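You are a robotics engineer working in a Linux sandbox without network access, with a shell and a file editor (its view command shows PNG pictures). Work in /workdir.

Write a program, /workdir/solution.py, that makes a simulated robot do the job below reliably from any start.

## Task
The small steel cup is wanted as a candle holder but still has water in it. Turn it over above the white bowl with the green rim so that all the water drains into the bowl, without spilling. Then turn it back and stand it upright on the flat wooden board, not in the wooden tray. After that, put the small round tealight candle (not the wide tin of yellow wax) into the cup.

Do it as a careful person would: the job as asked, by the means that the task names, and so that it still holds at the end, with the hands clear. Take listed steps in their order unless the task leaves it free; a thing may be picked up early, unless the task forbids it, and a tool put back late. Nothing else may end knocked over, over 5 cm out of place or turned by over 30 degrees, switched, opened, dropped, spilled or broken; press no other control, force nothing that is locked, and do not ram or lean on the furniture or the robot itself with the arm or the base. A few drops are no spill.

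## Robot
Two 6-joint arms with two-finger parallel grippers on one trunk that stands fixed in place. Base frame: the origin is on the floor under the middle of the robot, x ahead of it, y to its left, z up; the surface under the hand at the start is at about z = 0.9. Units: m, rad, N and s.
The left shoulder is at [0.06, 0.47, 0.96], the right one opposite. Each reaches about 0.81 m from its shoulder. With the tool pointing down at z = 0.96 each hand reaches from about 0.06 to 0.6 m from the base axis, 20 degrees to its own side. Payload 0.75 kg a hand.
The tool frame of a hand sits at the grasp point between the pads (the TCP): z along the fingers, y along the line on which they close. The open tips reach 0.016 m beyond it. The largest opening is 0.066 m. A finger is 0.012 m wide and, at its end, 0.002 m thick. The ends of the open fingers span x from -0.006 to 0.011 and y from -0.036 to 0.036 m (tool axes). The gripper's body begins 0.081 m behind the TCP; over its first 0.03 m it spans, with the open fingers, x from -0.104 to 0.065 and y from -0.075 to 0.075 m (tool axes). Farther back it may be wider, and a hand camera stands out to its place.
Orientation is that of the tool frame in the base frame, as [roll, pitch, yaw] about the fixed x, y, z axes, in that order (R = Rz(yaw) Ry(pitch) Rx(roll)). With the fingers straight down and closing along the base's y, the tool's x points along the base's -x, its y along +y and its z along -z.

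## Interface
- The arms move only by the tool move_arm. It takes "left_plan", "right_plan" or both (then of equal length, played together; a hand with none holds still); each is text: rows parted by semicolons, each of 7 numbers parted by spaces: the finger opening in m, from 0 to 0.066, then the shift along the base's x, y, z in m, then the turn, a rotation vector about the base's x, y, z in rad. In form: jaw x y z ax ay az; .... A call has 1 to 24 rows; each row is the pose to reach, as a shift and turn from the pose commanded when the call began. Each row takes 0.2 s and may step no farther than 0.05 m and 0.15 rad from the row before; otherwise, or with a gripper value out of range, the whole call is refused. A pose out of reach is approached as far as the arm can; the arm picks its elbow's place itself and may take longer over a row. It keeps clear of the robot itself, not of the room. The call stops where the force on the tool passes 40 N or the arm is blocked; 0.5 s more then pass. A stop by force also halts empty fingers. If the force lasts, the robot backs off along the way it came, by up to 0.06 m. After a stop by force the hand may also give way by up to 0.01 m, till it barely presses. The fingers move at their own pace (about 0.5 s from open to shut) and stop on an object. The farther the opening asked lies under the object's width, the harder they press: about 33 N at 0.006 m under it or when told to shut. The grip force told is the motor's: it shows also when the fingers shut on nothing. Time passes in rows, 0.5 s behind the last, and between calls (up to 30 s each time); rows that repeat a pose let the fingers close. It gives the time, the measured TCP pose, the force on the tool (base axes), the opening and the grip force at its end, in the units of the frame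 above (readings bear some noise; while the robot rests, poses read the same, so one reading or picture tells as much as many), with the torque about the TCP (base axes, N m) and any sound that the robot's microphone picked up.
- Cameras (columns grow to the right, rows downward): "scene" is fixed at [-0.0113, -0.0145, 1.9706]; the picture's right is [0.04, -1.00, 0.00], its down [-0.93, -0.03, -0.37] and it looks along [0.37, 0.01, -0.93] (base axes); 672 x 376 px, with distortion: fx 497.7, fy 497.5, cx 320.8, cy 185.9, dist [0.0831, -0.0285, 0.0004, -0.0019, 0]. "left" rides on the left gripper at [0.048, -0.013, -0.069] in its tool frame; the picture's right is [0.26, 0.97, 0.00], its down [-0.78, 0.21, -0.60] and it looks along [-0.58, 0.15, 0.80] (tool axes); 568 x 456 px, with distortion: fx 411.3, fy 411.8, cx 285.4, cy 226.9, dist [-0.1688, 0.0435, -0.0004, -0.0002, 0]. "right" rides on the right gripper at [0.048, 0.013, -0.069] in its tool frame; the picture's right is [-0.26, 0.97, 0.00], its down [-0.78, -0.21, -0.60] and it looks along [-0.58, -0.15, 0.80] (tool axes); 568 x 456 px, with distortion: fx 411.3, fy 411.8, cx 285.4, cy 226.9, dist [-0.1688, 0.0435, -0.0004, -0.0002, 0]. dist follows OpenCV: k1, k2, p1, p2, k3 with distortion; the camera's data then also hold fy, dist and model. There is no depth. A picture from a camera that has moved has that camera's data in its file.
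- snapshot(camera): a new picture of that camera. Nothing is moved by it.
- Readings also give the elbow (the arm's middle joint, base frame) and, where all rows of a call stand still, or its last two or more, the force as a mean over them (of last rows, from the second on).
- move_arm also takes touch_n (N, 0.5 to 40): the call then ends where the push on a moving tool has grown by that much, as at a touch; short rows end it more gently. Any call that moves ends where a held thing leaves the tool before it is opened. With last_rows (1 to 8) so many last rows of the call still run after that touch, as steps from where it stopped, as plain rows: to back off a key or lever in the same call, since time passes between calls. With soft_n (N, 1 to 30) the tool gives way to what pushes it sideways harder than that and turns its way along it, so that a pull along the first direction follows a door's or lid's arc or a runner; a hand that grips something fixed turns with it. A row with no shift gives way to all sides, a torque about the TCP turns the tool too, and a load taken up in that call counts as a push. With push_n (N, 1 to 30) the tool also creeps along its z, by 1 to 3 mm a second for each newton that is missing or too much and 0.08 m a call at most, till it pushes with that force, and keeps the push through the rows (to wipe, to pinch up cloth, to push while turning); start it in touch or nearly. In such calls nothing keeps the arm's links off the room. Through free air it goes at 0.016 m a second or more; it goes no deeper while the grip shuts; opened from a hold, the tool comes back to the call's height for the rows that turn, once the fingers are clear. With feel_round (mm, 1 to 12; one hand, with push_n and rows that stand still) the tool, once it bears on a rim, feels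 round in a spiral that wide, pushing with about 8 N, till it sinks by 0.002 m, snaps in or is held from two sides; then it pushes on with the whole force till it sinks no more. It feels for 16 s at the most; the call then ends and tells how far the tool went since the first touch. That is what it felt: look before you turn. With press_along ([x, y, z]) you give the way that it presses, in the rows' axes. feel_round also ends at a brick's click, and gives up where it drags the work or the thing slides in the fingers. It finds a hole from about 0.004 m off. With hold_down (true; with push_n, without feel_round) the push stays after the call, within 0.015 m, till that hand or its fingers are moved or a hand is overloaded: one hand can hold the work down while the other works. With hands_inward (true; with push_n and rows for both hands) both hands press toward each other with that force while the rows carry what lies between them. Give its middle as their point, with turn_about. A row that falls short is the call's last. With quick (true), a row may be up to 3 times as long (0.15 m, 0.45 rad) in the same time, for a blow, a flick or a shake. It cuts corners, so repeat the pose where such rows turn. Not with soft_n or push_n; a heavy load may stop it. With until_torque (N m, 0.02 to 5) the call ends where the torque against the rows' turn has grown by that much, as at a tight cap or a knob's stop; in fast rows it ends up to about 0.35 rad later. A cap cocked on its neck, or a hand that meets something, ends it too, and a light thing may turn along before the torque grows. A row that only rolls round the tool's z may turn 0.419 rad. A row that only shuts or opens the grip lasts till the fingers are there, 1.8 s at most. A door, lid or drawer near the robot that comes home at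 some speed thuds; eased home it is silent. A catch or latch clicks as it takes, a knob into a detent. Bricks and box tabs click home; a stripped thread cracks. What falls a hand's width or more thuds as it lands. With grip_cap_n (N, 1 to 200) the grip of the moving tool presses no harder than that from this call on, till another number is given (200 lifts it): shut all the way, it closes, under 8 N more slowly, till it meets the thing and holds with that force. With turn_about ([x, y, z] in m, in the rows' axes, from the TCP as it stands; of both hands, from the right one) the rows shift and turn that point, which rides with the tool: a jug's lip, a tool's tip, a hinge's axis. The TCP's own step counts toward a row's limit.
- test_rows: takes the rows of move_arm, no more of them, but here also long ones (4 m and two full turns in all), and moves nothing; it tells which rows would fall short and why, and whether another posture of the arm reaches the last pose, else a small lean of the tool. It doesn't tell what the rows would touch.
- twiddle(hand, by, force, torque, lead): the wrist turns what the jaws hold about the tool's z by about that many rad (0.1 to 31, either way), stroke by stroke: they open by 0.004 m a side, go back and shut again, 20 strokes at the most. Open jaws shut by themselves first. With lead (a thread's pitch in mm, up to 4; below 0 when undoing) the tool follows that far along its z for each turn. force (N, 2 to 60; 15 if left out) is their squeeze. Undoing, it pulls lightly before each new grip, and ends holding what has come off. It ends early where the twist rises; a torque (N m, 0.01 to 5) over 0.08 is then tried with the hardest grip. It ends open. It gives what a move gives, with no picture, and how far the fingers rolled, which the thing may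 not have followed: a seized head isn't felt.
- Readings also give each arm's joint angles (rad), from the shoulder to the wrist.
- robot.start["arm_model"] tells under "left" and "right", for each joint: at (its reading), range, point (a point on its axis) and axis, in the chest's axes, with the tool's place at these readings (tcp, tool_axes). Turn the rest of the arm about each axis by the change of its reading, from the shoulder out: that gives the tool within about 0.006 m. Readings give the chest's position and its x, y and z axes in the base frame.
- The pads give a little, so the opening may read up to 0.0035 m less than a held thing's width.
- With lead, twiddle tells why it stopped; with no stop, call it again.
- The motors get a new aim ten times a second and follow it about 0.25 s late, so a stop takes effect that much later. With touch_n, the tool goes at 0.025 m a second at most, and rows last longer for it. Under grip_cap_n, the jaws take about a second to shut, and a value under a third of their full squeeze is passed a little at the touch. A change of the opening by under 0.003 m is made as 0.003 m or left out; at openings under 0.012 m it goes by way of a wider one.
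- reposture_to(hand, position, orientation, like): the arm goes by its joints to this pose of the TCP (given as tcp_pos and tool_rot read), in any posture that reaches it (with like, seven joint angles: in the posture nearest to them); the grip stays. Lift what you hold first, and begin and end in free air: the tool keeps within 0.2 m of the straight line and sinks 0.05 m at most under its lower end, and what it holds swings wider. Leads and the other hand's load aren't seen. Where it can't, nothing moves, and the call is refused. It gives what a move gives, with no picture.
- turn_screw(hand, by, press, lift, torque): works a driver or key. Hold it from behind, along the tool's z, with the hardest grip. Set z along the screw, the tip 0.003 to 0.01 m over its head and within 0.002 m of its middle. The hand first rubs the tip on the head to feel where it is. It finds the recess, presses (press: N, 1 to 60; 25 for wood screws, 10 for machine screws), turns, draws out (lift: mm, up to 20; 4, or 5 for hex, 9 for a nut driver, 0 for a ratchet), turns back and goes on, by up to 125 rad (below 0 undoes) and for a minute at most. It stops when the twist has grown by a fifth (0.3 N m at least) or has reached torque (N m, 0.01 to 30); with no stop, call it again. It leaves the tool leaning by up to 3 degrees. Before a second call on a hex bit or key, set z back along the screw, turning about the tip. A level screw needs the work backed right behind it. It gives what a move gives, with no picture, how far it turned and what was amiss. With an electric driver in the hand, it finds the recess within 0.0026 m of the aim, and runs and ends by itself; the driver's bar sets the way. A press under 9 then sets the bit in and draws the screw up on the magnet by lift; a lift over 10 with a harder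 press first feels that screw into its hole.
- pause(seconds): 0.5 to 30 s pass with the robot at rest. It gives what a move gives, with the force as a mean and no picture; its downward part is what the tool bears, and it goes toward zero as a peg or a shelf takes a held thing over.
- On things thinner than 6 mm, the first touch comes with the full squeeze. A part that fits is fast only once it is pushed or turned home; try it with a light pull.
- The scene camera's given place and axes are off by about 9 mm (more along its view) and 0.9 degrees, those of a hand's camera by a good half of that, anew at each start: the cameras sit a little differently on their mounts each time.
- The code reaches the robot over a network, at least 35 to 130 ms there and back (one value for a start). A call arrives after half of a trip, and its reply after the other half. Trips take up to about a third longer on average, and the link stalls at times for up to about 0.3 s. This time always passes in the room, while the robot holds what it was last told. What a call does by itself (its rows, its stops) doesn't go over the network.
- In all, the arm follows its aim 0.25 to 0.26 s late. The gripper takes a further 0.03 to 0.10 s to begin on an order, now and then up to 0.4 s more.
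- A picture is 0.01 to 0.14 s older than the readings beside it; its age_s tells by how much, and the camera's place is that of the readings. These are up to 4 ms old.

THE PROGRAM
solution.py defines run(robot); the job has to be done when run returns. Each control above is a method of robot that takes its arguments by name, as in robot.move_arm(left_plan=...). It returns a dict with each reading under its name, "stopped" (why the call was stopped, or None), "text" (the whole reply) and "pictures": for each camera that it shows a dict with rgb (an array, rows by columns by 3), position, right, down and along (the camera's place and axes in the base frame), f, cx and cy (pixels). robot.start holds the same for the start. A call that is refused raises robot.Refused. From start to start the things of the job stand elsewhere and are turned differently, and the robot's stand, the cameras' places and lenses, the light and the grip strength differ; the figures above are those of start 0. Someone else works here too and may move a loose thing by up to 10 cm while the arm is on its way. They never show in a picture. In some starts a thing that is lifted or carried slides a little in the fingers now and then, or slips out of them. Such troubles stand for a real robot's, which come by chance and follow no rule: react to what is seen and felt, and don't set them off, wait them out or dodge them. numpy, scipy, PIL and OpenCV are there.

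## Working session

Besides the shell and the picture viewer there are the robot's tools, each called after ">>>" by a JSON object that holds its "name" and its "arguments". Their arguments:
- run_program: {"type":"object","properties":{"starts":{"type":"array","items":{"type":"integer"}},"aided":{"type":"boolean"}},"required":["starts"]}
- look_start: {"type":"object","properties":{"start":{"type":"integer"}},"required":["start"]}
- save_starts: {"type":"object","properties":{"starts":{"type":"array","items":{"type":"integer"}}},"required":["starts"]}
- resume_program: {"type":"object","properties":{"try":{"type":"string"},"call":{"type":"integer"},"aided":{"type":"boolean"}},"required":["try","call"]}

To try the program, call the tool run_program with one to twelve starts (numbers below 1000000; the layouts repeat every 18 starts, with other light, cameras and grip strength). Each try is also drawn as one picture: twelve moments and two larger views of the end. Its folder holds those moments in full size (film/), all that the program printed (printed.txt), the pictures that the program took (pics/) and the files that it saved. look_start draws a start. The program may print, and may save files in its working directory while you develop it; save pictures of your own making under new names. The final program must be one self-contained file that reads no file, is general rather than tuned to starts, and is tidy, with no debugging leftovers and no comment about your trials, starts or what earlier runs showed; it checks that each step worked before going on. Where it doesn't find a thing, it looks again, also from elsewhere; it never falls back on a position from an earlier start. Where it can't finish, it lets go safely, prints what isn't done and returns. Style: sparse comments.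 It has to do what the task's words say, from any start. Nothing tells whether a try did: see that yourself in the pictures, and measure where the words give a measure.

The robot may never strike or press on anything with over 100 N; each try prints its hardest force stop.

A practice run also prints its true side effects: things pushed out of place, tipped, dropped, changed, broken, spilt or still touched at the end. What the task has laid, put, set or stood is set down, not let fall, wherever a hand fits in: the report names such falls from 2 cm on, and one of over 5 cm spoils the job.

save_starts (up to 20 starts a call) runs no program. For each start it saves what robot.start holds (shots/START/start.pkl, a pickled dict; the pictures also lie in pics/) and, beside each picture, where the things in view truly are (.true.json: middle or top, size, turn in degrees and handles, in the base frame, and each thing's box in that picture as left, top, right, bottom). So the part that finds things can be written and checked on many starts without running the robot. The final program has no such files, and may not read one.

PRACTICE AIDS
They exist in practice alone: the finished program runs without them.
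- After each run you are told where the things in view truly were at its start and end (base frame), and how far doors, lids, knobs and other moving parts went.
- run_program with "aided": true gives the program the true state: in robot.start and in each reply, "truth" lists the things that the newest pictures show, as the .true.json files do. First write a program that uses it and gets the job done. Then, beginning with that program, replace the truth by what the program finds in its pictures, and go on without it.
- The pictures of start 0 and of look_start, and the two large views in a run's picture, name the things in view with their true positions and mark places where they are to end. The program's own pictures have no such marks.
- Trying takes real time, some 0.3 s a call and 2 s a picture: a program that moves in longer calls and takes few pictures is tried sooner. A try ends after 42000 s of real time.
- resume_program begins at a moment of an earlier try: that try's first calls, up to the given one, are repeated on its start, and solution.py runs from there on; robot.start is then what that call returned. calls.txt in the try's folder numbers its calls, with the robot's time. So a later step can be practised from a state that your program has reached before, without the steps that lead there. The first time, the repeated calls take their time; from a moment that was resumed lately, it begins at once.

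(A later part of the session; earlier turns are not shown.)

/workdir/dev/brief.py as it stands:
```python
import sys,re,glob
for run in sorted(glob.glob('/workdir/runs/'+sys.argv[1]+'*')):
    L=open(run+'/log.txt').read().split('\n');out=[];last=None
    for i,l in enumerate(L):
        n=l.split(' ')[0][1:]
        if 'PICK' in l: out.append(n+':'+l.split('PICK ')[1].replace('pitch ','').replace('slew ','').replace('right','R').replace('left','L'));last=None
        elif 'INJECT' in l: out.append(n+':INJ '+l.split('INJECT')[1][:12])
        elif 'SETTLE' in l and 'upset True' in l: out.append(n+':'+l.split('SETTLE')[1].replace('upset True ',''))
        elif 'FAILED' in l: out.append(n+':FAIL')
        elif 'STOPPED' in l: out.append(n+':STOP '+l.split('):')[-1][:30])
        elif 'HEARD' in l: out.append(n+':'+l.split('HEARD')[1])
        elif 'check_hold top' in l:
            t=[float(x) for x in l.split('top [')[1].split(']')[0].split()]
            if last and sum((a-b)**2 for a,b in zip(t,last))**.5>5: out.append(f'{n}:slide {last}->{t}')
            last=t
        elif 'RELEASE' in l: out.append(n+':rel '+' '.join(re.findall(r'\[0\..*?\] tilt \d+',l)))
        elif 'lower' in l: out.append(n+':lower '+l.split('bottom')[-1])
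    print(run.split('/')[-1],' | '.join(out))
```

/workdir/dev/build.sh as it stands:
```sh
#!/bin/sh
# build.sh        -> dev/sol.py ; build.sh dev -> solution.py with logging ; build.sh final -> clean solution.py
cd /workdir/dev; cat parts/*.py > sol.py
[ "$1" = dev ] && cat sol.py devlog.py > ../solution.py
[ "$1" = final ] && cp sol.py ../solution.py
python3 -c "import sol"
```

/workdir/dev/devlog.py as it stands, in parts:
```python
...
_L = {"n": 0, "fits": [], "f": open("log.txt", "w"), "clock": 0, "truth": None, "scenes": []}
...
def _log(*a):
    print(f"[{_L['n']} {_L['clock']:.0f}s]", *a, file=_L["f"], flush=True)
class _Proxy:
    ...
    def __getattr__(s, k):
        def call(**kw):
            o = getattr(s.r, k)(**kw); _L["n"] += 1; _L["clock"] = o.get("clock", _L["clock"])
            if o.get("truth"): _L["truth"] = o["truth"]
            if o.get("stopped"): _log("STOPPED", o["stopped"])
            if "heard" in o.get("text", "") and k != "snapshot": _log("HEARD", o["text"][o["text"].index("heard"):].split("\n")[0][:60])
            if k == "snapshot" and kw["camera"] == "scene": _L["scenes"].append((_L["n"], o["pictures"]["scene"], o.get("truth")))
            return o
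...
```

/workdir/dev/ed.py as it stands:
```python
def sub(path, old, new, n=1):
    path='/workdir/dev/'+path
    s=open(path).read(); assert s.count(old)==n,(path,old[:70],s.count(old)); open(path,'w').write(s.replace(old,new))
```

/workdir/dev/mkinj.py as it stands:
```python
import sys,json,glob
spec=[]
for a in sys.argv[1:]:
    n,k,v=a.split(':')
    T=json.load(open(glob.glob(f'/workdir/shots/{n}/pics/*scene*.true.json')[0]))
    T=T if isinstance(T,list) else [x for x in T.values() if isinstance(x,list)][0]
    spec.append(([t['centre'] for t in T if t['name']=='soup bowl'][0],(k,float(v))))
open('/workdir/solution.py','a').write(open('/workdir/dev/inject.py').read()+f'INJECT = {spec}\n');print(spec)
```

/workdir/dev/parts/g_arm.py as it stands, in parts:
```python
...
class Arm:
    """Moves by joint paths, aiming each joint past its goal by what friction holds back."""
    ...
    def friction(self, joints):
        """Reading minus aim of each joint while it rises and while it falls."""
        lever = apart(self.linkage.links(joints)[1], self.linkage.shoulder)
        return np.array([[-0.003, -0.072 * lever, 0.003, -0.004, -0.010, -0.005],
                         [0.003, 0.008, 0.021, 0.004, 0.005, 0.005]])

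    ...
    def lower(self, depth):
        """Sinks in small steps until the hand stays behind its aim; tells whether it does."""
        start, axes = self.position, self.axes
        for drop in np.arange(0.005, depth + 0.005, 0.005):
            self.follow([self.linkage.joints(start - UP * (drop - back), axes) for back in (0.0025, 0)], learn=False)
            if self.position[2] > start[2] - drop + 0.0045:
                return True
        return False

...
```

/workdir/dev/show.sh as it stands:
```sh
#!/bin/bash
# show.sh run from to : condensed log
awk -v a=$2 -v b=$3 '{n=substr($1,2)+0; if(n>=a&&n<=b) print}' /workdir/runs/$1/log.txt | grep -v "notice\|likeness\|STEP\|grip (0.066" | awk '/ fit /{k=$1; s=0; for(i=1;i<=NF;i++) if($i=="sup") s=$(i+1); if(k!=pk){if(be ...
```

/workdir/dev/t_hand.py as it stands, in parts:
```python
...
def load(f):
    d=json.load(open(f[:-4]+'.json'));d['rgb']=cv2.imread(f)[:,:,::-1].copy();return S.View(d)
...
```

View /tmp/m0.png

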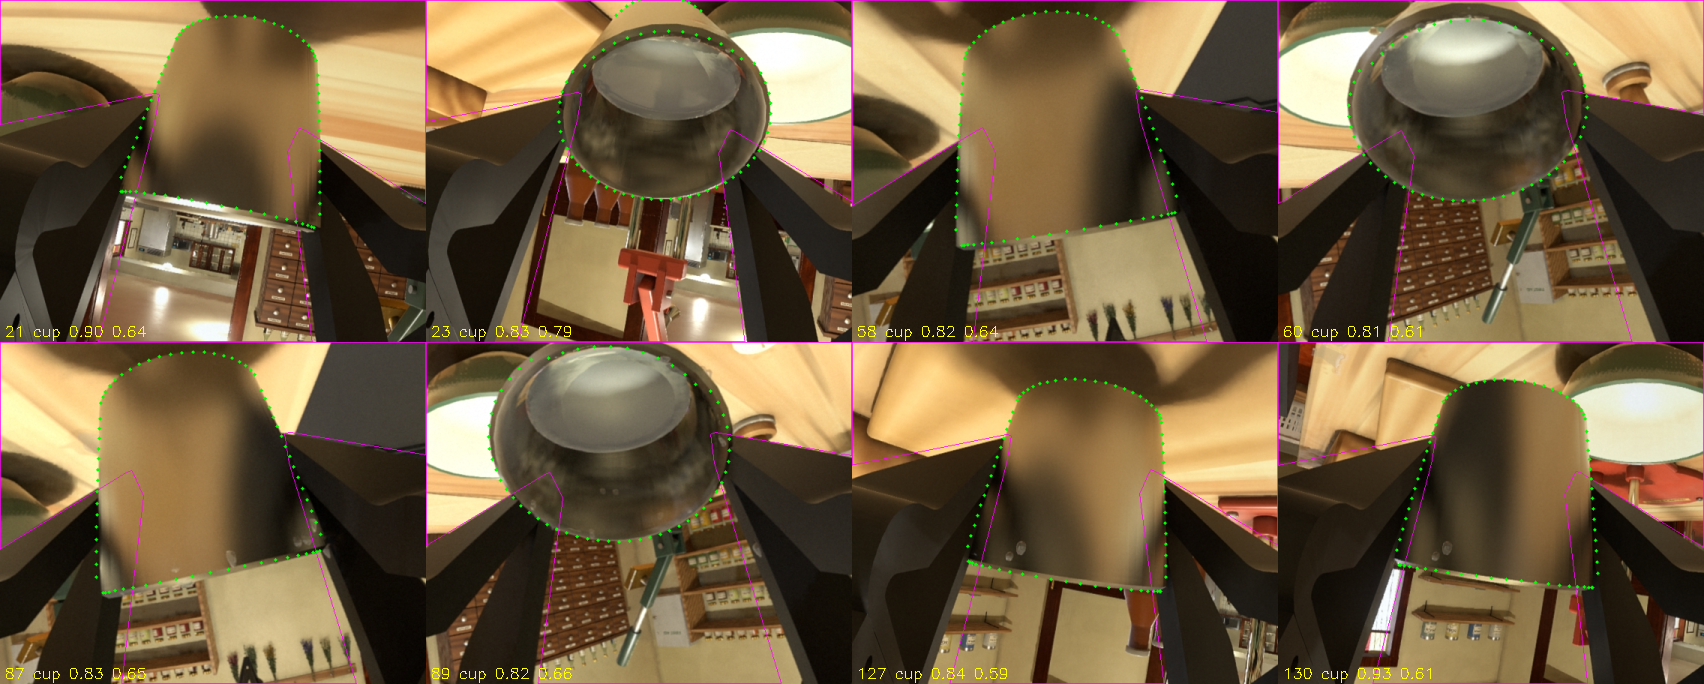

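```bash
cd /workdir/dev && ls ../runs/030_start7/film; for r in 025_start7 028_start7 027_start25 030_start7; do echo $r; grep -m6 -A0 "move [lr] to.* 10[34][0-9]\.\] .* w [45]" ../runs/$r/log.txt | cut -c1-110; done; python3 - <<'E'
import re,glob
# all carries of the cup that ended near the place of the three swings
for f in sorted(glob.glob('/workdir/runs/02[5-9]*/log.txt')+glob.glob('/workdir/runs/030*/log.txt')):
    for l in open(f):
        m=re.search(r'move (\w) to \[\s*([-\d.]+)\s+([-\d.]+)\s+([-\d.]+)\].* w ([\d.]+)',l)
        if m:
            x,y,z,w=map(float,m.groups()[1:])
            if 44<w<56 and z>1020 and abs(x-310)<50 and abs(y-35)<50: print(f.split('/')[-2],l.strip()[:90])
E
```

```text
00_0s.png
01_7s.png
02_27s.png
03_40s.png
04_65s.png
05_83s.png
06_100s.png
07_122s.png
08_156s.png
09_176s.png
10_222s.png
11_236s.png
025_start7
[25 36s] move l to [ 338.   73. 1040.] err [ 0.3 -0.9 -5.9] rot 1.4 w 50.2
--
[41 64s] move l to [ 377. -147. 1038.] err [-6.7 14.9 -5.5] rot 1.3 w 49.4
028_start7
[23 35s] move l to [ 324.   29. 1040.] err [ 1.4  0.7 -9.2] rot 0.7 w 49.7
--
[71 131s] move r to [ 356. -138. 1034.] err [-5.  -1.6  0.6] rot 1.1 w 48.6
--
[104 187s] move l to [ 315.  160. 1047.] err [0.3 4.8 0. ] rot 1.9 w 51.5
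--
[133 230s] move l to [ 325.   41. 1040.] err [ 1.8  0.8 -9. ] rot 1.1 w 51.2
--
[149 262s] move l to [ 330.  -12. 1046.] err [-2.4 13.3  5.2] rot 1.4 w 51.2
--
[181 307s] move r to [ 384. -178. 1039.] err [-0.3  1.4  2.3] rot 0.6 w 54.1
027_start25
[21 31s] move l to [ 336.   29. 1040.] err [-1.5 -2.5 -8.4] rot 0.9 w 50.0
030_start7
[22 35s] move l to [ 324.   29. 1040.] err [-0.8 -3.2 -6.7] rot 0.8 w 53.0
--
[59 95s] move r to [ 313.   45. 1040.] err [2.3 1.  0.4] rot 1.0 w 52.8
--
[88 141s] move r to [ 294.   42. 1040.] err [ 0.7 -0.1  0.4] rot 0.8 w 52.5
--
[129 202s] move l to [ 299.   93. 1040.] err [-0.1 -1.8  6.1] rot 0.9 w 49.9
025_start3 [21 34s] move l to [ 353.   74. 1040.] err [-5.4 -1.4 -0.8] rot 1.5 w 49.3
025_start7 [25 36s] move l to [ 338.   73. 1040.] err [ 0.3 -0.9 -5.9] rot 1.4 w 50.2
027_start21 [24 36s] move l to [ 352.   72. 1040.] err [-6.5 -2.4 -2.2] rot 1.7 w 50.0
027_start25 [21 31s] move l to [ 336.   29. 1040.] err [-1.5 -2.5 -8.4] rot 0.9 w 50.0
028_start3 [23 37s] move l to [ 337.   74. 1040.] err [-6.1 -1.6 -0.5] rot 1.6 w 49.3
028_start7 [23 35s] move l to [ 324.   29. 1040.] err [ 1.4  0.7 -9.2] rot 0.7 w 49.7
028_start7 [133 230s] move l to [ 325.   41. 1040.] err [ 1.8  0.8 -9. ] rot 1.1 w 51.2
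028_start7 [149 262s] move l to [ 330.  -12. 1046.] err [-2.4 13.3  5.2] rot 1.4 w 51.2
029_start17 [38 72s] move l to [ 344.   59. 1039.] err [-0.6  3.7  0.7] rot 0.8 w 49.9
029_start3 [21 38s] move l to [ 336.   74. 1040.] err [-5.9 -2.3 -0.7] rot 2.0 w 50.4
030_start7 [22 35s] move l to [ 324.   29. 1040.] err [-0.8 -3.2 -6.7] rot 0.8 w 53.0
030_start7 [59 95s] move r to [ 313.   45. 1040.] err [2.3 1.  0.4] rot 1.0 w 52.8
030_start7 [88 141s] move r to [ 294.   42. 1040.] err [ 0.7 -0.1  0.4] rot 0.8 w 52.5
```

View /workdir/runs/030_start7/film.png

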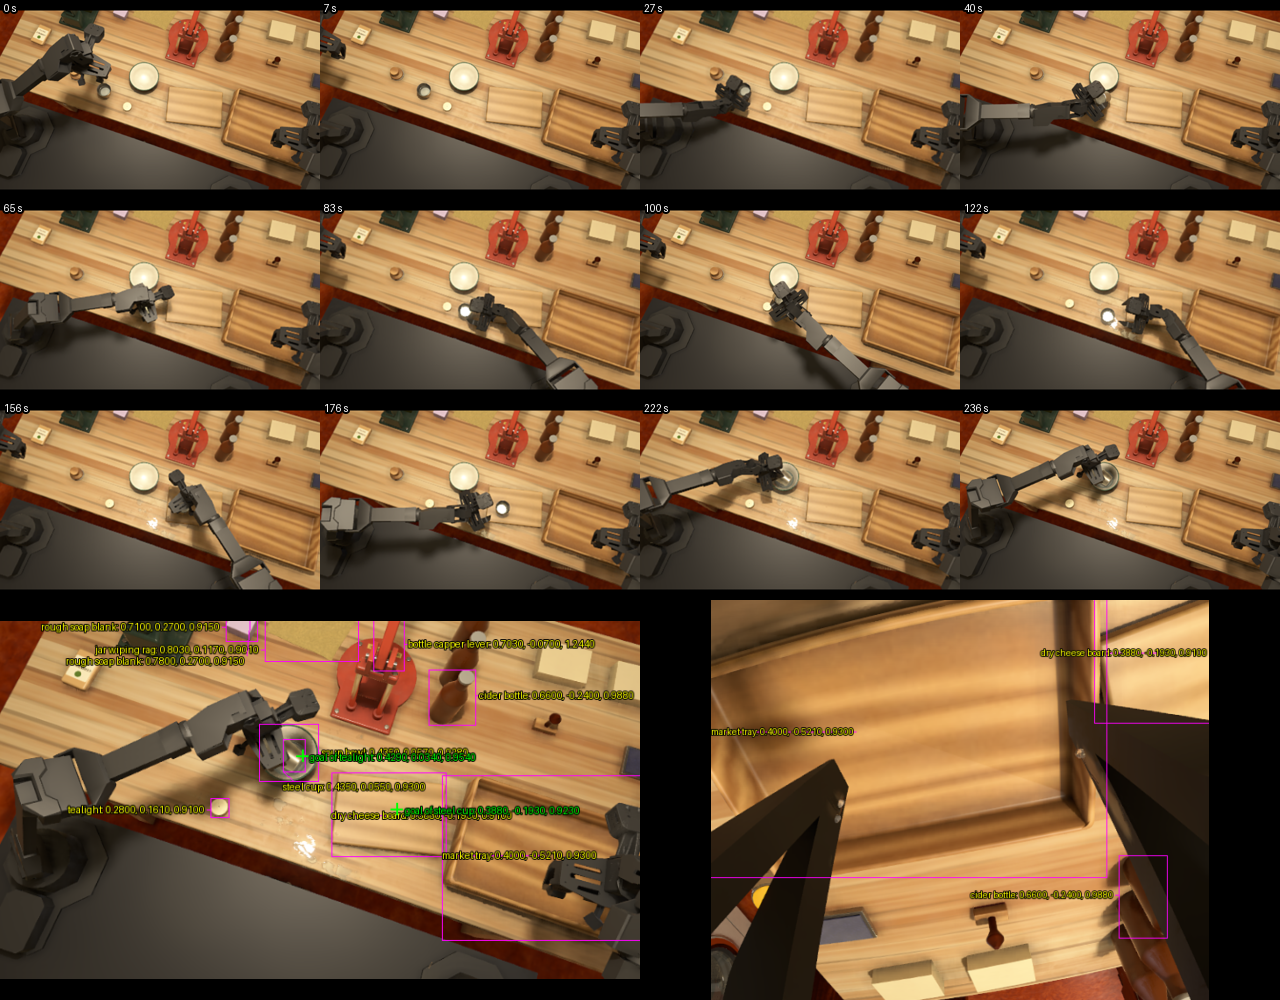

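```bash
cd /workdir/dev && awk '{n=substr($1,2)+0; if((n>=24&&n<=43)||(n>=61&&n<=74)||(n>=90&&n<=106)) print}' ../runs/030_start7/log.txt | grep -v "fit \|notice\|likeness" | cut -c1-150; grep -h "lower " ../runs/02[5-9]*/log.txt | awk '{print $NF}' | sort -n | tr '\n' ' '
```

```text
[24 35s] register [  2.4 -16.8   0. ]
[24 35s] FAILED
[24 35s] STEP recover
[25 40s] grip (0.066, 200) w 66.0 at [ 300.2 -470.6 1158.3]
[25 40s] STEP empty_cup
[27 47s] move l to [ 317.  -21. 1054.] err [-8.8 20.4  5.6] rot 0.8 w 53.0
[28 47s] check_hold top [8.1 1.4 5.7] pitch 90 w 53.0 secure False
[30 52s] move l to [312. -19. 974.] err [-3.7  5.9 -1.4] rot 0.2 w 53.0 within 0.004
[31 52s] check_hold top [7.4 1.5 7.3] pitch 90 w 53.0 secure False
[39 60s] lower True z 937.5 bottom 880.3
[41 62s] grip (0.066, 200) w 65.8 at [305.5  -9.  937.6]
[42 65s] move l to [295.   6. 980.] err [-0.7  0.6 -3.2] rot 0.9 w 65.8
[43 65s] settle SETTLE cup [298.  -0. 943.] az 144 tilt 4 sup 0.86 upset False true [0.297, 0.004, 0.925] tilt 0
[61 95s] register [-9.2  1.9  0. ]
[61 95s] FAILED
[61 95s] STEP recover
[62 100s] grip (0.066, 200) w 65.8 at [ 300.4  472.3 1169.4]
[62 100s] STEP empty_cup
[64 107s] move r to [302.  24. 985.] err [ 2.8 -3.   0.7] rot 1.6 w 52.8
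[65 107s] check_hold top [13.3 -0.8 -3.3] pitch 77 w 52.8 secure False
[66 109s] move r to [301.  25. 968.] err [ 0.7 -0.2 -1.6] rot 0.1 w 52.8 within 0.004
[67 109s] check_hold top [13.1 -2.8 -0.6] pitch 84 w 52.8 secure False
[68 111s] move r to [299.  25. 969.] err [-1.7  0.3  0.1] rot 0.3 w 52.8 within 0.004
[70 113s] lower True z 964.9 bottom 913.8
[72 114s] grip (0.066, 200) w 65.8 at [297.7  27.  968.1]
[73 118s] move r to [ 288.   -1. 1012.] err [2.  0.9 1.6] rot 0.1 w 65.8
[74 118s] settle SETTLE cup [290.   0. 942.] az 46 tilt 3 sup 0.85 upset False true [0.281, -0.013, 0.925] tilt 0
[74 118s] PICK right cup pitch 45 slew 30
[74 118s] grip (0.066, 200) w 65.8 at [ 289.8   -0.4 1013.6]
[90 141s] register [-12.8   3.    0. ]
[90 141s] FAILED
[90 141s] STEP recover
[91 146s] grip (0.066, 200) w 65.8 at [ 300.6  472.3 1168.8]
[91 146s] STEP empty_cup
[93 154s] move r to [ 365. -118. 1054.] err [-0.2 -0.6  2.5] rot 1.0 w 52.5
[94 154s] check_hold top [14.8  0.1 -2.3] pitch 82 w 52.5 secure False
[95 156s] move r to [ 366. -121.  988.] err [ 2.  -1.1 -2.6] rot 0.3 w 52.5 within 0.004
[97 156s] check_hold top [14.2 -1.7  1. ] pitch 88 w 52.5 secure False
[102 162s] lower True z 965.1 bottom 911.9
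[104 164s] grip (0.066, 200) w 66.0 at [ 367.9 -118.4  967.3]
[105 167s] move r to [ 351. -140. 1010.] err [0.  0.3 8. ] rot 0.6 w 66.0
[106 167s] settle SETTLE cup [ 360. -137.  970.] az 153 tilt 4 sup 0.91 upset False true [0.355, -0.142, 0.945] tilt 0
one 880.2 884.5 894.1 895.8 897.9 898.0 898.6 898.7 898.8 898.8 898.9 899.0 899.2 900.5 900.6 900.9 901.1 901.3 901.6 905.1 912.7 914.6 915.0 915.1 915.4 917.1 917.9 918.4 918.7 918.9 919.0 919.0 919.3 919.4 919.5 919.7 919.8 920.2 920.8 921.2 921.2 921.8 922.2 923.0 923.1 923.1 923.5 923.7 924.0 924.2 925.0 925.2 926.6 931.6 933.9 
```

```bash
cd /workdir/dev && cat > /tmp/e.py <<'E'
from ed import sub
sub('parts/g_arm.py','''        """Sinks in small steps until the hand stays behind its aim; tells whether it does."""
        start, axes = self.position, self.axes
''','''        """Sinks in small steps until the hand is held up; tells whether it is."""
        start, axes, heights = self.position, self.axes, []
''')
sub('parts/g_arm.py','''            if self.position[2] > start[2] - drop + 0.0045:
                return True
''','''            heights.append(self.position[2])
            # The first step may go into the joints' friction.
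            if len(heights) > 2 and heights[-3] - heights[-1] < 0.0045:
                return True
''')
open('devlog.py','a').write('''_follow = Arm.follow
def _f(s, path, learn=True):
    _follow(s, path, learn)
    if not learn: _log(f"sink z {s.position[2] * 1000:.1f} w {s.width * 1000:.1f} fz {_L['last'][s.side + '_wrist_force'][2]}")
Arm.follow = _f
''')
sub('devlog.py','''_L["n"] += 1; ''','''_L["n"] += 1; _L["last"] = o; ''')
E
PYTHONPATH=. python3 /tmp/e.py; ./build.sh dev && python3 mkinj.py 16:back:60 5:back:45 7:none:100 9:back:80 10:carry:0.2 13:pour:70 && python3 - <<'E'
import runpy,pickle,numpy as np,os
os.chdir('/tmp')
g=runpy.run_path('/workdir/solution.py')
F=pickle.load(open('/workdir/runs/029_start16/log.pkl','rb'))['fits'];e=[e for e in F if e['n']==46][0]
v=g['View'].__new__(g['View']);v.__dict__.update(e['view']);print(g['fit_loose'](v,g['CUP'],e['guess']-0.05*g['UP']))
E
```

```text
[([0.54, 0.114, 0.928], ('back', 60.0)), ([0.513, 0.085, 0.928], ('back', 45.0)), ([0.435, 0.057, 0.928], ('none', 100.0)), ([0.474, 0.135, 0.928], ('back', 80.0)), ([0.522, 0.097, 0.928], ('carry', 0.2)), ([0.567, 0.175, 0.928], ('pour', 70.0))]
Sighting(top=array([0.5, 0.1, 0.9]), axis=array([-0.2, -1. ,  0.2]), support=0.8093888500148865, shown=1.0)
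```

>>> {"name": "run_program", "arguments": {"starts": [16,5,7,9,10,13], "aided": true}}

```text
start 16: the program ran to its end; ended at 255 s after 173 calls; force stops 0; side effects: none; picture: runs/031_start16/film.png
truly, at the start (base frame, m): steel cup middle [0.406, 0.021, 0.925], turned 14.0 degrees; soup bowl middle [0.54, 0.114, 0.928], turned 10.0 degrees; dry cheese board middle [0.4, -0.231, 0.91], turned 82.0 degrees; tealight middle [0.242, -0.095, 0.91], turned -104.0 degrees; comfrey packet middle [0.48, 0.47, 0.909], turned 86.0 degrees; felt waxing pad middle [0.36, 0.288, 0.925], turned 97.0 degrees; bottle capper lever middle [0.703, -0.17, 1.244], turned to -0.0 degrees (shut 0.0, open 53.0); soap press lever middle [0.701, 0.35, 1.113], turned to -0.0 degrees (shut 0.0, open 53.0)
truly, at the end (base frame, m): steel cup middle [0.384, -0.155, 0.945], turned -40.0 degrees; soup bowl middle [0.539, 0.114, 0.928], turned 8.0 degrees; dry cheese board middle [0.4, -0.231, 0.91], turned 82.0 degrees; tealight middle [0.384, -0.156, 0.934], turned -125.0 degrees; market tray middle [0.4, -0.582, 0.93], turned 90.0 degrees; felt waxing pad middle [0.36, 0.288, 0.925], turned 97.0 degrees; comfrey packet middle [0.48, 0.47, 0.909], turned 86.0 degrees; soap press lever middle [0.701, 0.35, 1.113], turned to -0.0 degrees (shut 0.0, open 53.0); cider bottle middle [0.66, -0.34, 0.988], turned 92.0 degrees
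truly, parts that move: bottle capper lever turns from 0 (shut) to 53 (open) degrees: -0 at the start, -0 to -0 on the way, -0 at the end; soap press lever turns from 0 (shut) to 53 (open) degrees: -0 at the start, -0 to -0 on the way, -0 at the end
injected drop
the right arm stopped in row 3 (right hand): the held thing left the tool; the commanded pose is now the measured one
The job is done.

start 5: the program ran to its end; ended at 486 s after 247 calls; force stops 0; side effects: dredger tipped; dredger is still touched; dredger was dropped, not set down; picture: runs/031_start5/film.png
truly, at the start (base frame, m): steel cup middle [0.386, 0.261, 0.925], turned -24.0 degrees; soup bowl middle [0.513, 0.085, 0.928], turned -168.0 degrees; dry cheese board middle [0.355, -0.11, 0.91], turned 1.0 degrees; tealight middle [0.255, 0.056, 0.91], turned 135.0 degrees; market tray middle [0.337, -0.55, 0.93], turned 90.0 degrees; felt waxing pad middle [0.297, 0.32, 0.925], turned 97.0 degrees; cider bottle middle [0.66, -0.34, 0.988], turned 92.0 degrees; comfrey packet middle [0.48, 0.47, 0.909], turned 86.0 degrees
truly, at the end (base frame, m): steel cup middle [0.047, 0.328, 0.859], turned -61.0 degrees; soup bowl middle [0.513, 0.085, 0.928], turned -168.0 degrees; dry cheese board middle [0.355, -0.11, 0.91], turned 1.0 degrees; tealight middle [0.255, 0.056, 0.91], turned 135.0 degrees; market tray middle [0.337, -0.55, 0.93], turned 90.0 degrees; felt waxing pad middle [0.297, 0.32, 0.925], turned 97.0 degrees; comfrey packet middle [0.48, 0.47, 0.909], turned 86.0 degrees; soap press lever middle [0.701, 0.35, 1.113], turned to -0.0 degrees (shut 0.0, open 53.0); cider bottle middle [0.66, -0.34, 0.988], turned 92.0 degrees
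truly, parts that move: soap press lever turns from 0 (shut) to 53 (open) degrees: -0 at the start, -0 to -0 on the way, -0 at the end; bottle capper lever turns from 0 (shut) to 53 (open) degrees: -0 at the start, -0 to -0 on the way, -0 at the end
injected drop
can't find the cup
can't find the cup
can't find the cup
can't find the cup
can't find the cup
the cup is not where it was
can't find the cup
can't find the cup
the cup is not where it was
can't find the cup
Not done: empty the cup into the bowl; stand the cup on the board; put the tealight into the cup; check the result

start 7: the program ran to its end; ended at 136 s after 99 calls; force stops 0; side effects: none; picture: runs/031_start7/film.png
truly, at the start (base frame, m): steel cup middle [0.323, 0.199, 0.925], turned -174.0 degrees; soup bowl middle [0.435, 0.057, 0.928], turned 127.0 degrees; dry cheese board middle [0.388, -0.193, 0.91], turned -77.0 degrees; tealight middle [0.292, 0.085, 0.91], turned 173.0 degrees; market tray middle [0.4, -0.521, 0.93], turned 90.0 degrees; felt waxing pad middle [0.36, 0.349, 0.925], turned 97.0 degrees
truly, at the end (base frame, m): steel cup middle [0.379, -0.147, 0.945], turned 137.0 degrees; soup bowl middle [0.435, 0.057, 0.928], turned 127.0 degrees; dry cheese board middle [0.388, -0.193, 0.91], turned -77.0 degrees; tealight middle [0.378, -0.146, 0.934], turned 170.0 degrees; market tray middle [0.4, -0.521, 0.93], turned 90.0 degrees; felt waxing pad middle [0.36, 0.349, 0.925], turned 97.0 degrees; comfrey packet middle [0.48, 0.57, 0.909], turned 86.0 degrees; soap press lever middle [0.701, 0.45, 1.113], turned to -0.0 degrees (shut 0.0, open 53.0)
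truly, parts that move: soap press lever turns from 0 (shut) to 53 (open) degrees: -0 at the start, -0 to -0 on the way, -0 at the end; bottle capper lever turns from 0 (shut) to 53 (open) degrees: -0 at the start, -0 to -0 on the way, -0 at the end
The job is done.

start 9: the program ran to its end; ended at 303 s after 200 calls; force stops 0; side effects: none; picture: runs/031_start9/film.png
truly, at the start (base frame, m): steel cup middle [0.308, 0.178, 0.925], turned 100.0 degrees; soup bowl middle [0.474, 0.135, 0.928], turned 49.0 degrees; dry cheese board middle [0.347, -0.119, 0.91], turned 151.0 degrees; tealight middle [0.316, 0.105, 0.91], turned 28.0 degrees; market tray middle [0.353, -0.45, 0.93], turned 90.0 degrees; felt waxing pad middle [0.313, 0.42, 0.925], turned 97.0 degrees; open board wax tin middle [0.543, -0.68, 0.912], turned -90.0 degrees; soap press lever middle [0.701, 0.45, 1.113], turned to -0.0 degrees (shut 0.0, open 53.0); comfrey packet middle [0.48, 0.57, 0.909], turned 86.0 degrees; ink pad middle [0.633, -0.63, 0.906], turned 90.0 degrees
truly, at the end (base frame, m): steel cup middle [0.358, -0.123, 0.945], turned 93.0 degrees; soup bowl middle [0.474, 0.135, 0.928], turned 49.0 degrees; dry cheese board middle [0.347, -0.119, 0.91], turned 151.0 degrees; tealight middle [0.356, -0.123, 0.934], turned 14.0 degrees; market tray middle [0.353, -0.45, 0.93], turned 90.0 degrees; felt waxing pad middle [0.313, 0.42, 0.925], turned 97.0 degrees; comfrey packet middle [0.48, 0.57, 0.909], turned 86.0 degrees; soap press lever middle [0.701, 0.45, 1.113], turned to -0.0 degrees (shut 0.0, open 53.0); open board wax tin middle [0.543, -0.68, 0.912], turned -90.0 degrees; ink pad middle [0.633, -0.63, 0.906], turned 90.0 degrees
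truly, parts that move: soap press lever turns from 0 (shut) to 53 (open) degrees: -0 at the start, -0 to -0 on the way, -0 at the end; bottle capper lever turns from 0 (shut) to 53 (open) degrees: -0 at the start, -0 to -0 on the way, -0 at the end
injected drop
The job is done.

start 10: the program ran to its end; ended at 301 s after 197 calls; force stops 0; side effects: spilled 3 ml or g; something was spilt; picture: runs/031_start10/film.png
truly, at the start (base frame, m): steel cup middle [0.298, 0.196, 0.925], turned -49.0 degrees; soup bowl middle [0.522, 0.097, 0.928], turned -114.0 degrees; dry cheese board middle [0.388, -0.161, 0.91], turned 2.0 degrees; tealight middle [0.394, 0.035, 0.91], turned -132.0 degrees; market tray middle [0.338, -0.5, 0.93], turned 90.0 degrees; felt waxing pad middle [0.298, 0.37, 0.925], turned 97.0 degrees; open board wax tin middle [0.528, -0.73, 0.912], turned -90.0 degrees
truly, at the end (base frame, m): steel cup middle [0.437, -0.158, 0.945], turned -12.0 degrees; soup bowl middle [0.533, 0.121, 0.928], turned -105.0 degrees; dry cheese board middle [0.388, -0.161, 0.91], turned 2.0 degrees; tealight middle [0.437, -0.158, 0.934], turned -154.0 degrees; felt waxing pad middle [0.298, 0.37, 0.925], turned 97.0 degrees; cider bottle middle [0.66, -0.29, 0.988], turned 92.0 degrees; market tray middle [0.338, -0.5, 0.93], turned 90.0 degrees; comfrey packet middle [0.48, 0.52, 0.909], turned 86.0 degrees; cider bottle middle [0.75, -0.29, 0.988], turned 102.0 degrees; bottle capper lever middle [0.703, -0.12, 1.244], turned to -0.0 degrees (shut 0.0, open 53.0); soap press lever middle [0.701, 0.4, 1.113], turned to -0.0 degrees (shut 0.0, open 53.0)
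truly, parts that move: soap press lever turns from 0 (shut) to 53 (open) degrees: -0 at the start, -0 to -0 on the way, -0 at the end; bottle capper lever turns from 0 (shut) to 53 (open) degrees: -0 at the start, -0 to -0 on the way, -0 at the end
injected drop
The job is done.

start 13: the program ran to its end; ended at 312 s after 205 calls; force stops 0; side effects: something was spilt; picture: runs/031_start13/film.png
truly, at the start (base frame, m): steel cup middle [0.343, 0.225, 0.925], turned 28.0 degrees; soup bowl middle [0.567, 0.175, 0.928], turned -46.0 degrees; dry cheese board middle [0.401, -0.212, 0.91], turned 164.0 degrees; tealight middle [0.305, -0.049, 0.91], turned -3.0 degrees; market tray middle [0.4, -0.53, 0.93], turned 90.0 degrees; felt waxing pad middle [0.36, 0.34, 0.925], turned 97.0 degrees
truly, at the end (base frame, m): steel cup middle [0.342, -0.178, 0.945], turned -41.0 degrees; soup bowl middle [0.565, 0.173, 0.928], turned -51.0 degrees; dry cheese board middle [0.401, -0.212, 0.91], turned 164.0 degrees; tealight middle [0.342, -0.179, 0.934], turned -18.0 degrees; felt waxing pad middle [0.36, 0.34, 0.925], turned 97.0 degrees; comfrey packet middle [0.48, 0.57, 0.909], turned 86.0 degrees; market tray middle [0.4, -0.53, 0.93], turned 90.0 degrees; cider bottle middle [0.66, -0.24, 0.988], turned 92.0 degrees; soap press lever middle [0.701, 0.45, 1.113], turned to -0.0 degrees (shut 0.0, open 53.0)
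truly, parts that move: soap press lever turns from 0 (shut) to 53 (open) degrees: -0 at the start, -0 to -0 on the way, -0 at the end; bottle capper lever turns from 0 (shut) to 53 (open) degrees: -0 at the start, -0 to -0 on the way, -0 at the end
the cup is not in the fingers
The job is done.
```

```bash
cd /workdir/dev && python3 brief.py 031 | cut -c1-1100; for r in 16 7 9 10 13; do echo "== $r"; grep -h "sink\|lower" ../runs/031_start$r/log.txt | awk '/sink/{printf "%s(%s) ",$5,$9} /lower/{print "->",$4,$NF}'; done
```

```text
031_start10 7:L cup 45 30 | 37:INJ  carry 0.2 [ | 38:FAIL | 50: cup [487.   8. 941.] az -39 tilt 88 sup 0.89 true [0.473, 0.021, 0.926] tilt 86 | 51:L cup 64 47 | 82:lower  880.1 | 86: cup [324. 193. 928.] az 45 tilt 86 sup 0.87 true [0.311, 0.177, 0.926] tilt 86 | 86:L cup 67 46 | 106:lower  903.4 | 111:R cup 45 0 | 137:lower  915.5 | 146:R tealight 72 0 | 179:rel [0.438, -0.158, 0.945] tilt 0 [0.437, -0.158, 0.973] tilt 4
031_start13 7:L cup 45 45 | 29:INJ  pour 70.0 [ | 31:FAIL | 49: cup [557. 153. 931.] az -94 tilt 83 sup 0.77 true [0.566, 0.173, 0.93] tilt 83 | 49:L cup 73 33 | 79:lower  879.4 | 83: cup [394. 177. 931.] az -134 tilt 86 sup 0.88 true [0.413, 0.198, 0.926] tilt 86 | 83:L cup 67 41 | 111:lower  901.6 | 115:L cup 45 30 | 153:lower  918.9 | 163:R tealight 90 0 | 187:rel [0.341, -0.179, 0.945] tilt 0 [0.341, -0.18, 0.97] tilt 2
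031_start16 7:L cup 55 0 | 29:slide [-8.6, 0.2, -22.5]->[-9.9, 1.5, -27.3] | 30:INJ  back 60.0 [ | 31:FAIL | 46: cup [541. 124. 952.] az 24 tilt 4 sup 0.83 true [0.542, 0.121, 0.929] tilt 0 | 46:L cup 64 36 | 75:lower  899.3 | 79:L cup 45 60 | 112:slide [-11.2, -0.8, -19.9]->[-14.5, -0.3, -25.7] | 120:lower  922.2 | 129:R tealight 90 0 | 142:slide [2.2, -1.9, 6.0]->[1.4, -1.1, 12.9] | 160:STOP  the held thing left the tool; | 160:FAIL
031_start5 7:L cup 68 0 | 34:INJ  back 45.0 [ | 35:FAIL | 39: heard: thud | 61:FAIL | 84:FAIL | 107:FAIL | 130:FAIL | 153:FAIL | 156:L cup 45 30 | 158:FAIL | 184:FAIL | 213:FAIL | 216:L cup 45 30 | 218:FAIL | 246:FAIL
031_start7 7:L cup 45 30 | 48:lower  925.6 | 57:R tealight 72 -15 | 85:rel [0.378, -0.147, 0.945] tilt 0 [0.378, -0.147, 0.97] tilt 3
031_start9 7:L cup 50 -30 | 33:INJ  back 80.0 [ | 34:FAIL | 49: cup [482. 113. 935.] az -81 tilt 85 sup 0.80 true [0.479, 0.139, 0.93] tilt 86 | 49:L cup 73 40 | 78:lower  903.2 | 82:L cup 55 30 | 98:slide [-8.5, 0.8, -15.5]->[-9.3, 0.3, -22.6] | 107:slide [-10.3, 0.4, -26.7]->[-12.7, 5.4, -23.1] | 111:slide [-12.7, 5.4, -23.1]->[-12.5, 0.6, -31.9] | 123:lower  922.1 | 132:L tealight 80 0 | 157:lower  896.9 | 158:rel [0.358, -0.123, 0.945] tilt 0 [0.319, 0.062, 0.91] tilt 0 | 163:R tealight 72 0 | 187:rel [0.358, -0.123, 0.945] tilt 0 [0.356, -0.123, 0.969] tilt 1
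== 16
951.7(6.3) 946.9(5.3) 941.8(5.3) 938.3(11.0) 937.0(16.1) 934.5(19.0) -> True 899.3
953.0(2.1) 941.0(4.9) 938.9(-0.1) 939.2(0.5) -> True 922.2
== 7
962.6(6.3) 955.4(5.5) 958.2(0.9) -> True 925.6
== 9
947.8(4.7) 943.4(6.0) 937.8(6.1) 936.3(11.1) 935.9(15.4) -> True 903.2
946.3(5.4) 943.7(5.5) 939.3(5.6) 939.3(10.0) -> True 922.1
940.1(5.9) 933.4(6.0) 928.6(1.9) 924.7(13.2) 924.0(12.1) 921.9(16.6) -> True 896.9
== 10
970.4(4.1) 967.5(4.9) 962.4(5.2) 956.9(5.4) 951.6(6.0) 946.6(5.2) 942.4(5.8) 940.1(9.2) 938.7(16.3) -> True 880.1
943.8(5.6) 939.3(6.2) 934.8(6.1) 934.3(11.2) 933.9(16.9) -> True 903.4
965.9(5.6) 961.1(5.9) 955.7(4.3) 951.1(6.1) 950.3(10.3) 949.6(11.6) -> True 915.5
== 13
962.6(5.1) 958.3(5.1) 952.8(4.5) 948.3(4.9) 943.7(5.2) 938.3(4.1) 933.2(7.2) 931.9(12.4) 930.8(19.7) -> True 879.4
946.8(5.3) 940.6(2.5) 935.9(5.2) 933.9(8.5) 933.8(13.2) -> True 901.6
954.9(5.1) 954.6(-0.3) 950.3(10.4) 950.8(-0.6) -> True 918.9
```

View /workdir/runs/031_start10/film.png

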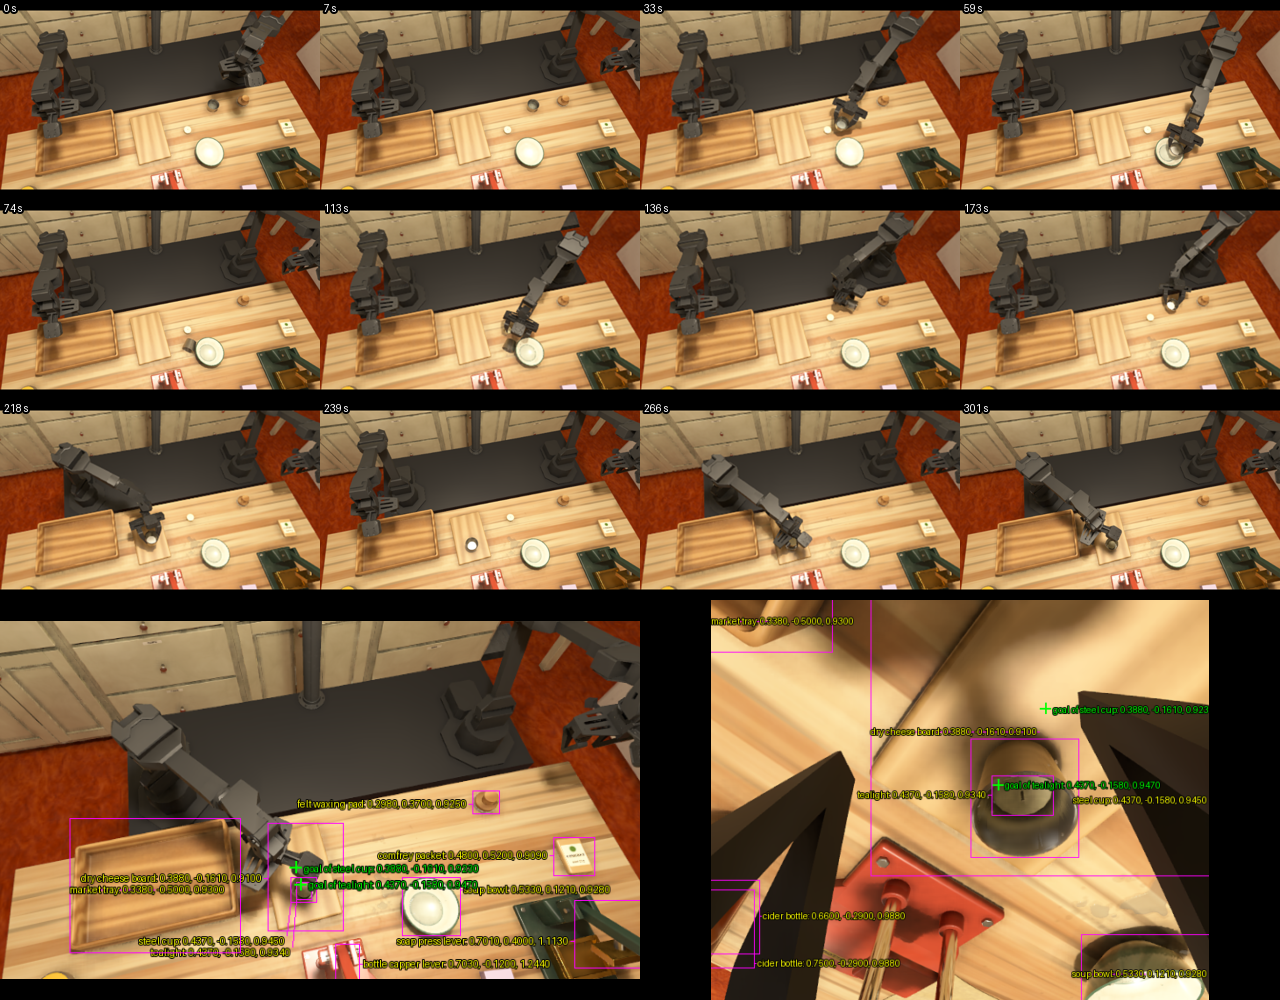

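```bash
cd /workdir/dev && ./show.sh 031_start10 36 66 | cut -c1-150; echo; ./show.sh 031_start5 33 44 | cut -c1-150; python3 - <<'E'
import pickle
L=pickle.load(open('/workdir/runs/031_start10/log.pkl','rb'))
for n,p,t in L['scenes']:
    print(n,[(x['name'][:6],x['centre']) for x in t if x['name'] in('soup bowl','steel cup')])
E
```

```text
[37 62s] INJECT carry 0.2 [ 0.4 -0.1 1. ] 0.8856818206971061
[38 65s] move TROUBLE injected drop
[38 65s] FAILED
[39 66s] lose LOST
[40 71s] move l to [ 300. 470. 1160.] err [0.4 5.1 5.7] rot 1.6 w 0.0
[45 78s] move r to [ 389. -105. 1055.] err [ 0.2 0.9 -1.1] rot 0.4 w 65.9
[46 78s] fit cup [423. -26. 952.] off [10.8 29. -0.7] axis [-0.5 55.1] sup 0.64 shown 1.00 true [0.473, 0.021, 0.926] tilt 86
[47 90s] move r to [ 451. -25. 1019.] err [ 0.5 -0. 1.5] rot 0.6 w 65.9
[48 90s] fit cup [489. 10. 938.] off [-18.8 7.5 5.1] axis [ 44.4 -36.1] sup 0.92 shown 0.82 true [0.473, 0.021, 0.926] tilt 86
[49 102s] move r to [ 411. -70. 1020.] err [-0.7 1.3 -2.2] rot 0.6 w 65.9
[50 102s] fit cup [487. 8. 941.] off [-1.7 -1.9 3.2] axis [ 44.4 -36.1] sup 0.89 shown 1.00 true [0.473, 0.021, 0.926] tilt 86
[50 102s] settle SETTLE cup [487. 8. 941.] az -39 tilt 88 sup 0.89 upset True true [0.473, 0.021, 0.926] tilt 86
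[50 102s] inspect cup True
[51 107s] move r to [ 300. -470. 1160.] err [-2.2 -0.2 5.3] rot 0.5 w 65.9
[51 107s] PICK left cup pitch 64 slew 47
[52 111s] move l to [ 420. 62. 1028.] err [ 2.3 5.4 -6.1] rot 0.6 w 65.9
[53 111s] fit cup [491. 7. 931.] off [ 4.3 -1.4 -9.5] axis [ 46.5 -33.2] sup 0.91 shown 1.00 true [0.473, 0.021, 0.926] tilt 86
[54 113s] move l to [439. 46. 993.] err [-1.4 -0.4 -0.2] rot 1.1 w 65.9 within 0.004
[55 113s] fit cup [491. 7. 931.] off [-0.6 0.4 -0.3] axis [ 46.6 -32.9] sup 0.90 shown 1.00 true [0.473, 0.021, 0.926] tilt 86
[58 117s] move l to [454. 33. 973.] err [ 1.6 -1.2 1.4] rot 0.6 w 65.9 within 0.003
[59 117s] fit cup [491. 7. 931.] off [ 0.5 -0.2 -0.5] axis [ 46.7 -32.7] sup 0.90 shown 0.94 true [0.473, 0.021, 0.926] tilt 86
[59 117s] register [-14.7 0.1 0. ]
[63 123s] move l to [471. 22. 936.] err [-1. 0.7 6.9] rot 0.2 w 65.9 within 0.002
[65 125s] grip (0, 200) w 50.1 at [469.5 21.5 942.9]
[66 127s] move l to [470. 22. 968.] err [-0.5 -0.6 -1.6] rot 0.5 w 50.1

[33 47s] fit cup [ 501. 75. 1154.] off [-0.7 -0.8 -1.4] axis [-13.6 -14.1] sup 0.89 shown 0.63 true [0.501, 0.07, 1.18] tilt 161
[33 47s] check_hold top [ -4.8 0.6 -19.7] pitch 68 w 52.5 secure True
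[34 52s] INJECT back 45.0 [0.5 0.1 1. ] 42.83910012374704
[35 55s] FAILED
[36 56s] lose LOST
[37 61s] move l to [ 300. 470. 1160.] err [1.2 5.9 4.7] rot 0.8 w 1.7
[39 63s] HEARD heard: thud
[42 68s] move l to [ 488. 142. 1030.] err [-3.9 5.6 -6.7] rot 1.4 w 65.5
[43 68s] fit cup [488. 107. 956.] off [-36.4 -6.5 6.1] axis [-2.3 4.5] sup 0.62 shown 0.81 true [0.047, 0.328, 0.859] tilt 83
[43 68s] inspect cup False
[44 81s] move l to [ 246. 235. 1160.] err [ 1.7 -0.4 9.1] rot 1.4 w 65.5
4 [('steel ', [0.298, 0.196, 0.925]), ('soup b', [0.522, 0.097, 0.928])]
5 [('steel ', [0.298, 0.196, 0.925]), ('soup b', [0.522, 0.097, 0.928])]
6 [('steel ', [0.298, 0.196, 0.925]), ('soup b', [0.522, 0.097, 0.928])]
7 [('steel ', [0.298, 0.196, 0.925]), ('soup b', [0.522, 0.097, 0.928])]
36 [('steel ', [0.526, 0.117, 0.982]), ('soup b', [0.522, 0.097, 0.928])]
43 [('steel ', [0.473, 0.021, 0.926]), ('soup b', [0.522, 0.098, 0.928])]
44 [('steel ', [0.473, 0.021, 0.926]), ('soup b', [0.522, 0.098, 0.928])]
130 [('steel ', [0.431, -0.16, 0.964]), ('soup b', [0.533, 0.121, 0.928])]
143 [('steel ', [0.438, -0.158, 0.945]), ('soup b', [0.533, 0.121, 0.928])]
144 [('steel ', [0.438, -0.158, 0.945]), ('soup b', [0.533, 0.121, 0.928])]
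145 [('steel ', [0.438, -0.158, 0.945]), ('soup b', [0.533, 0.121, 0.928])]
146 [('steel ', [0.438, -0.158, 0.945]), ('soup b', [0.533, 0.121, 0.928])]
192 [('steel ', [0.437, -0.158, 0.945]), ('soup b', [0.533, 0.121, 0.928])]
193 [('steel ', [0.437, -0.158, 0.945]), ('soup b', [0.533, 0.121, 0.928])]
```

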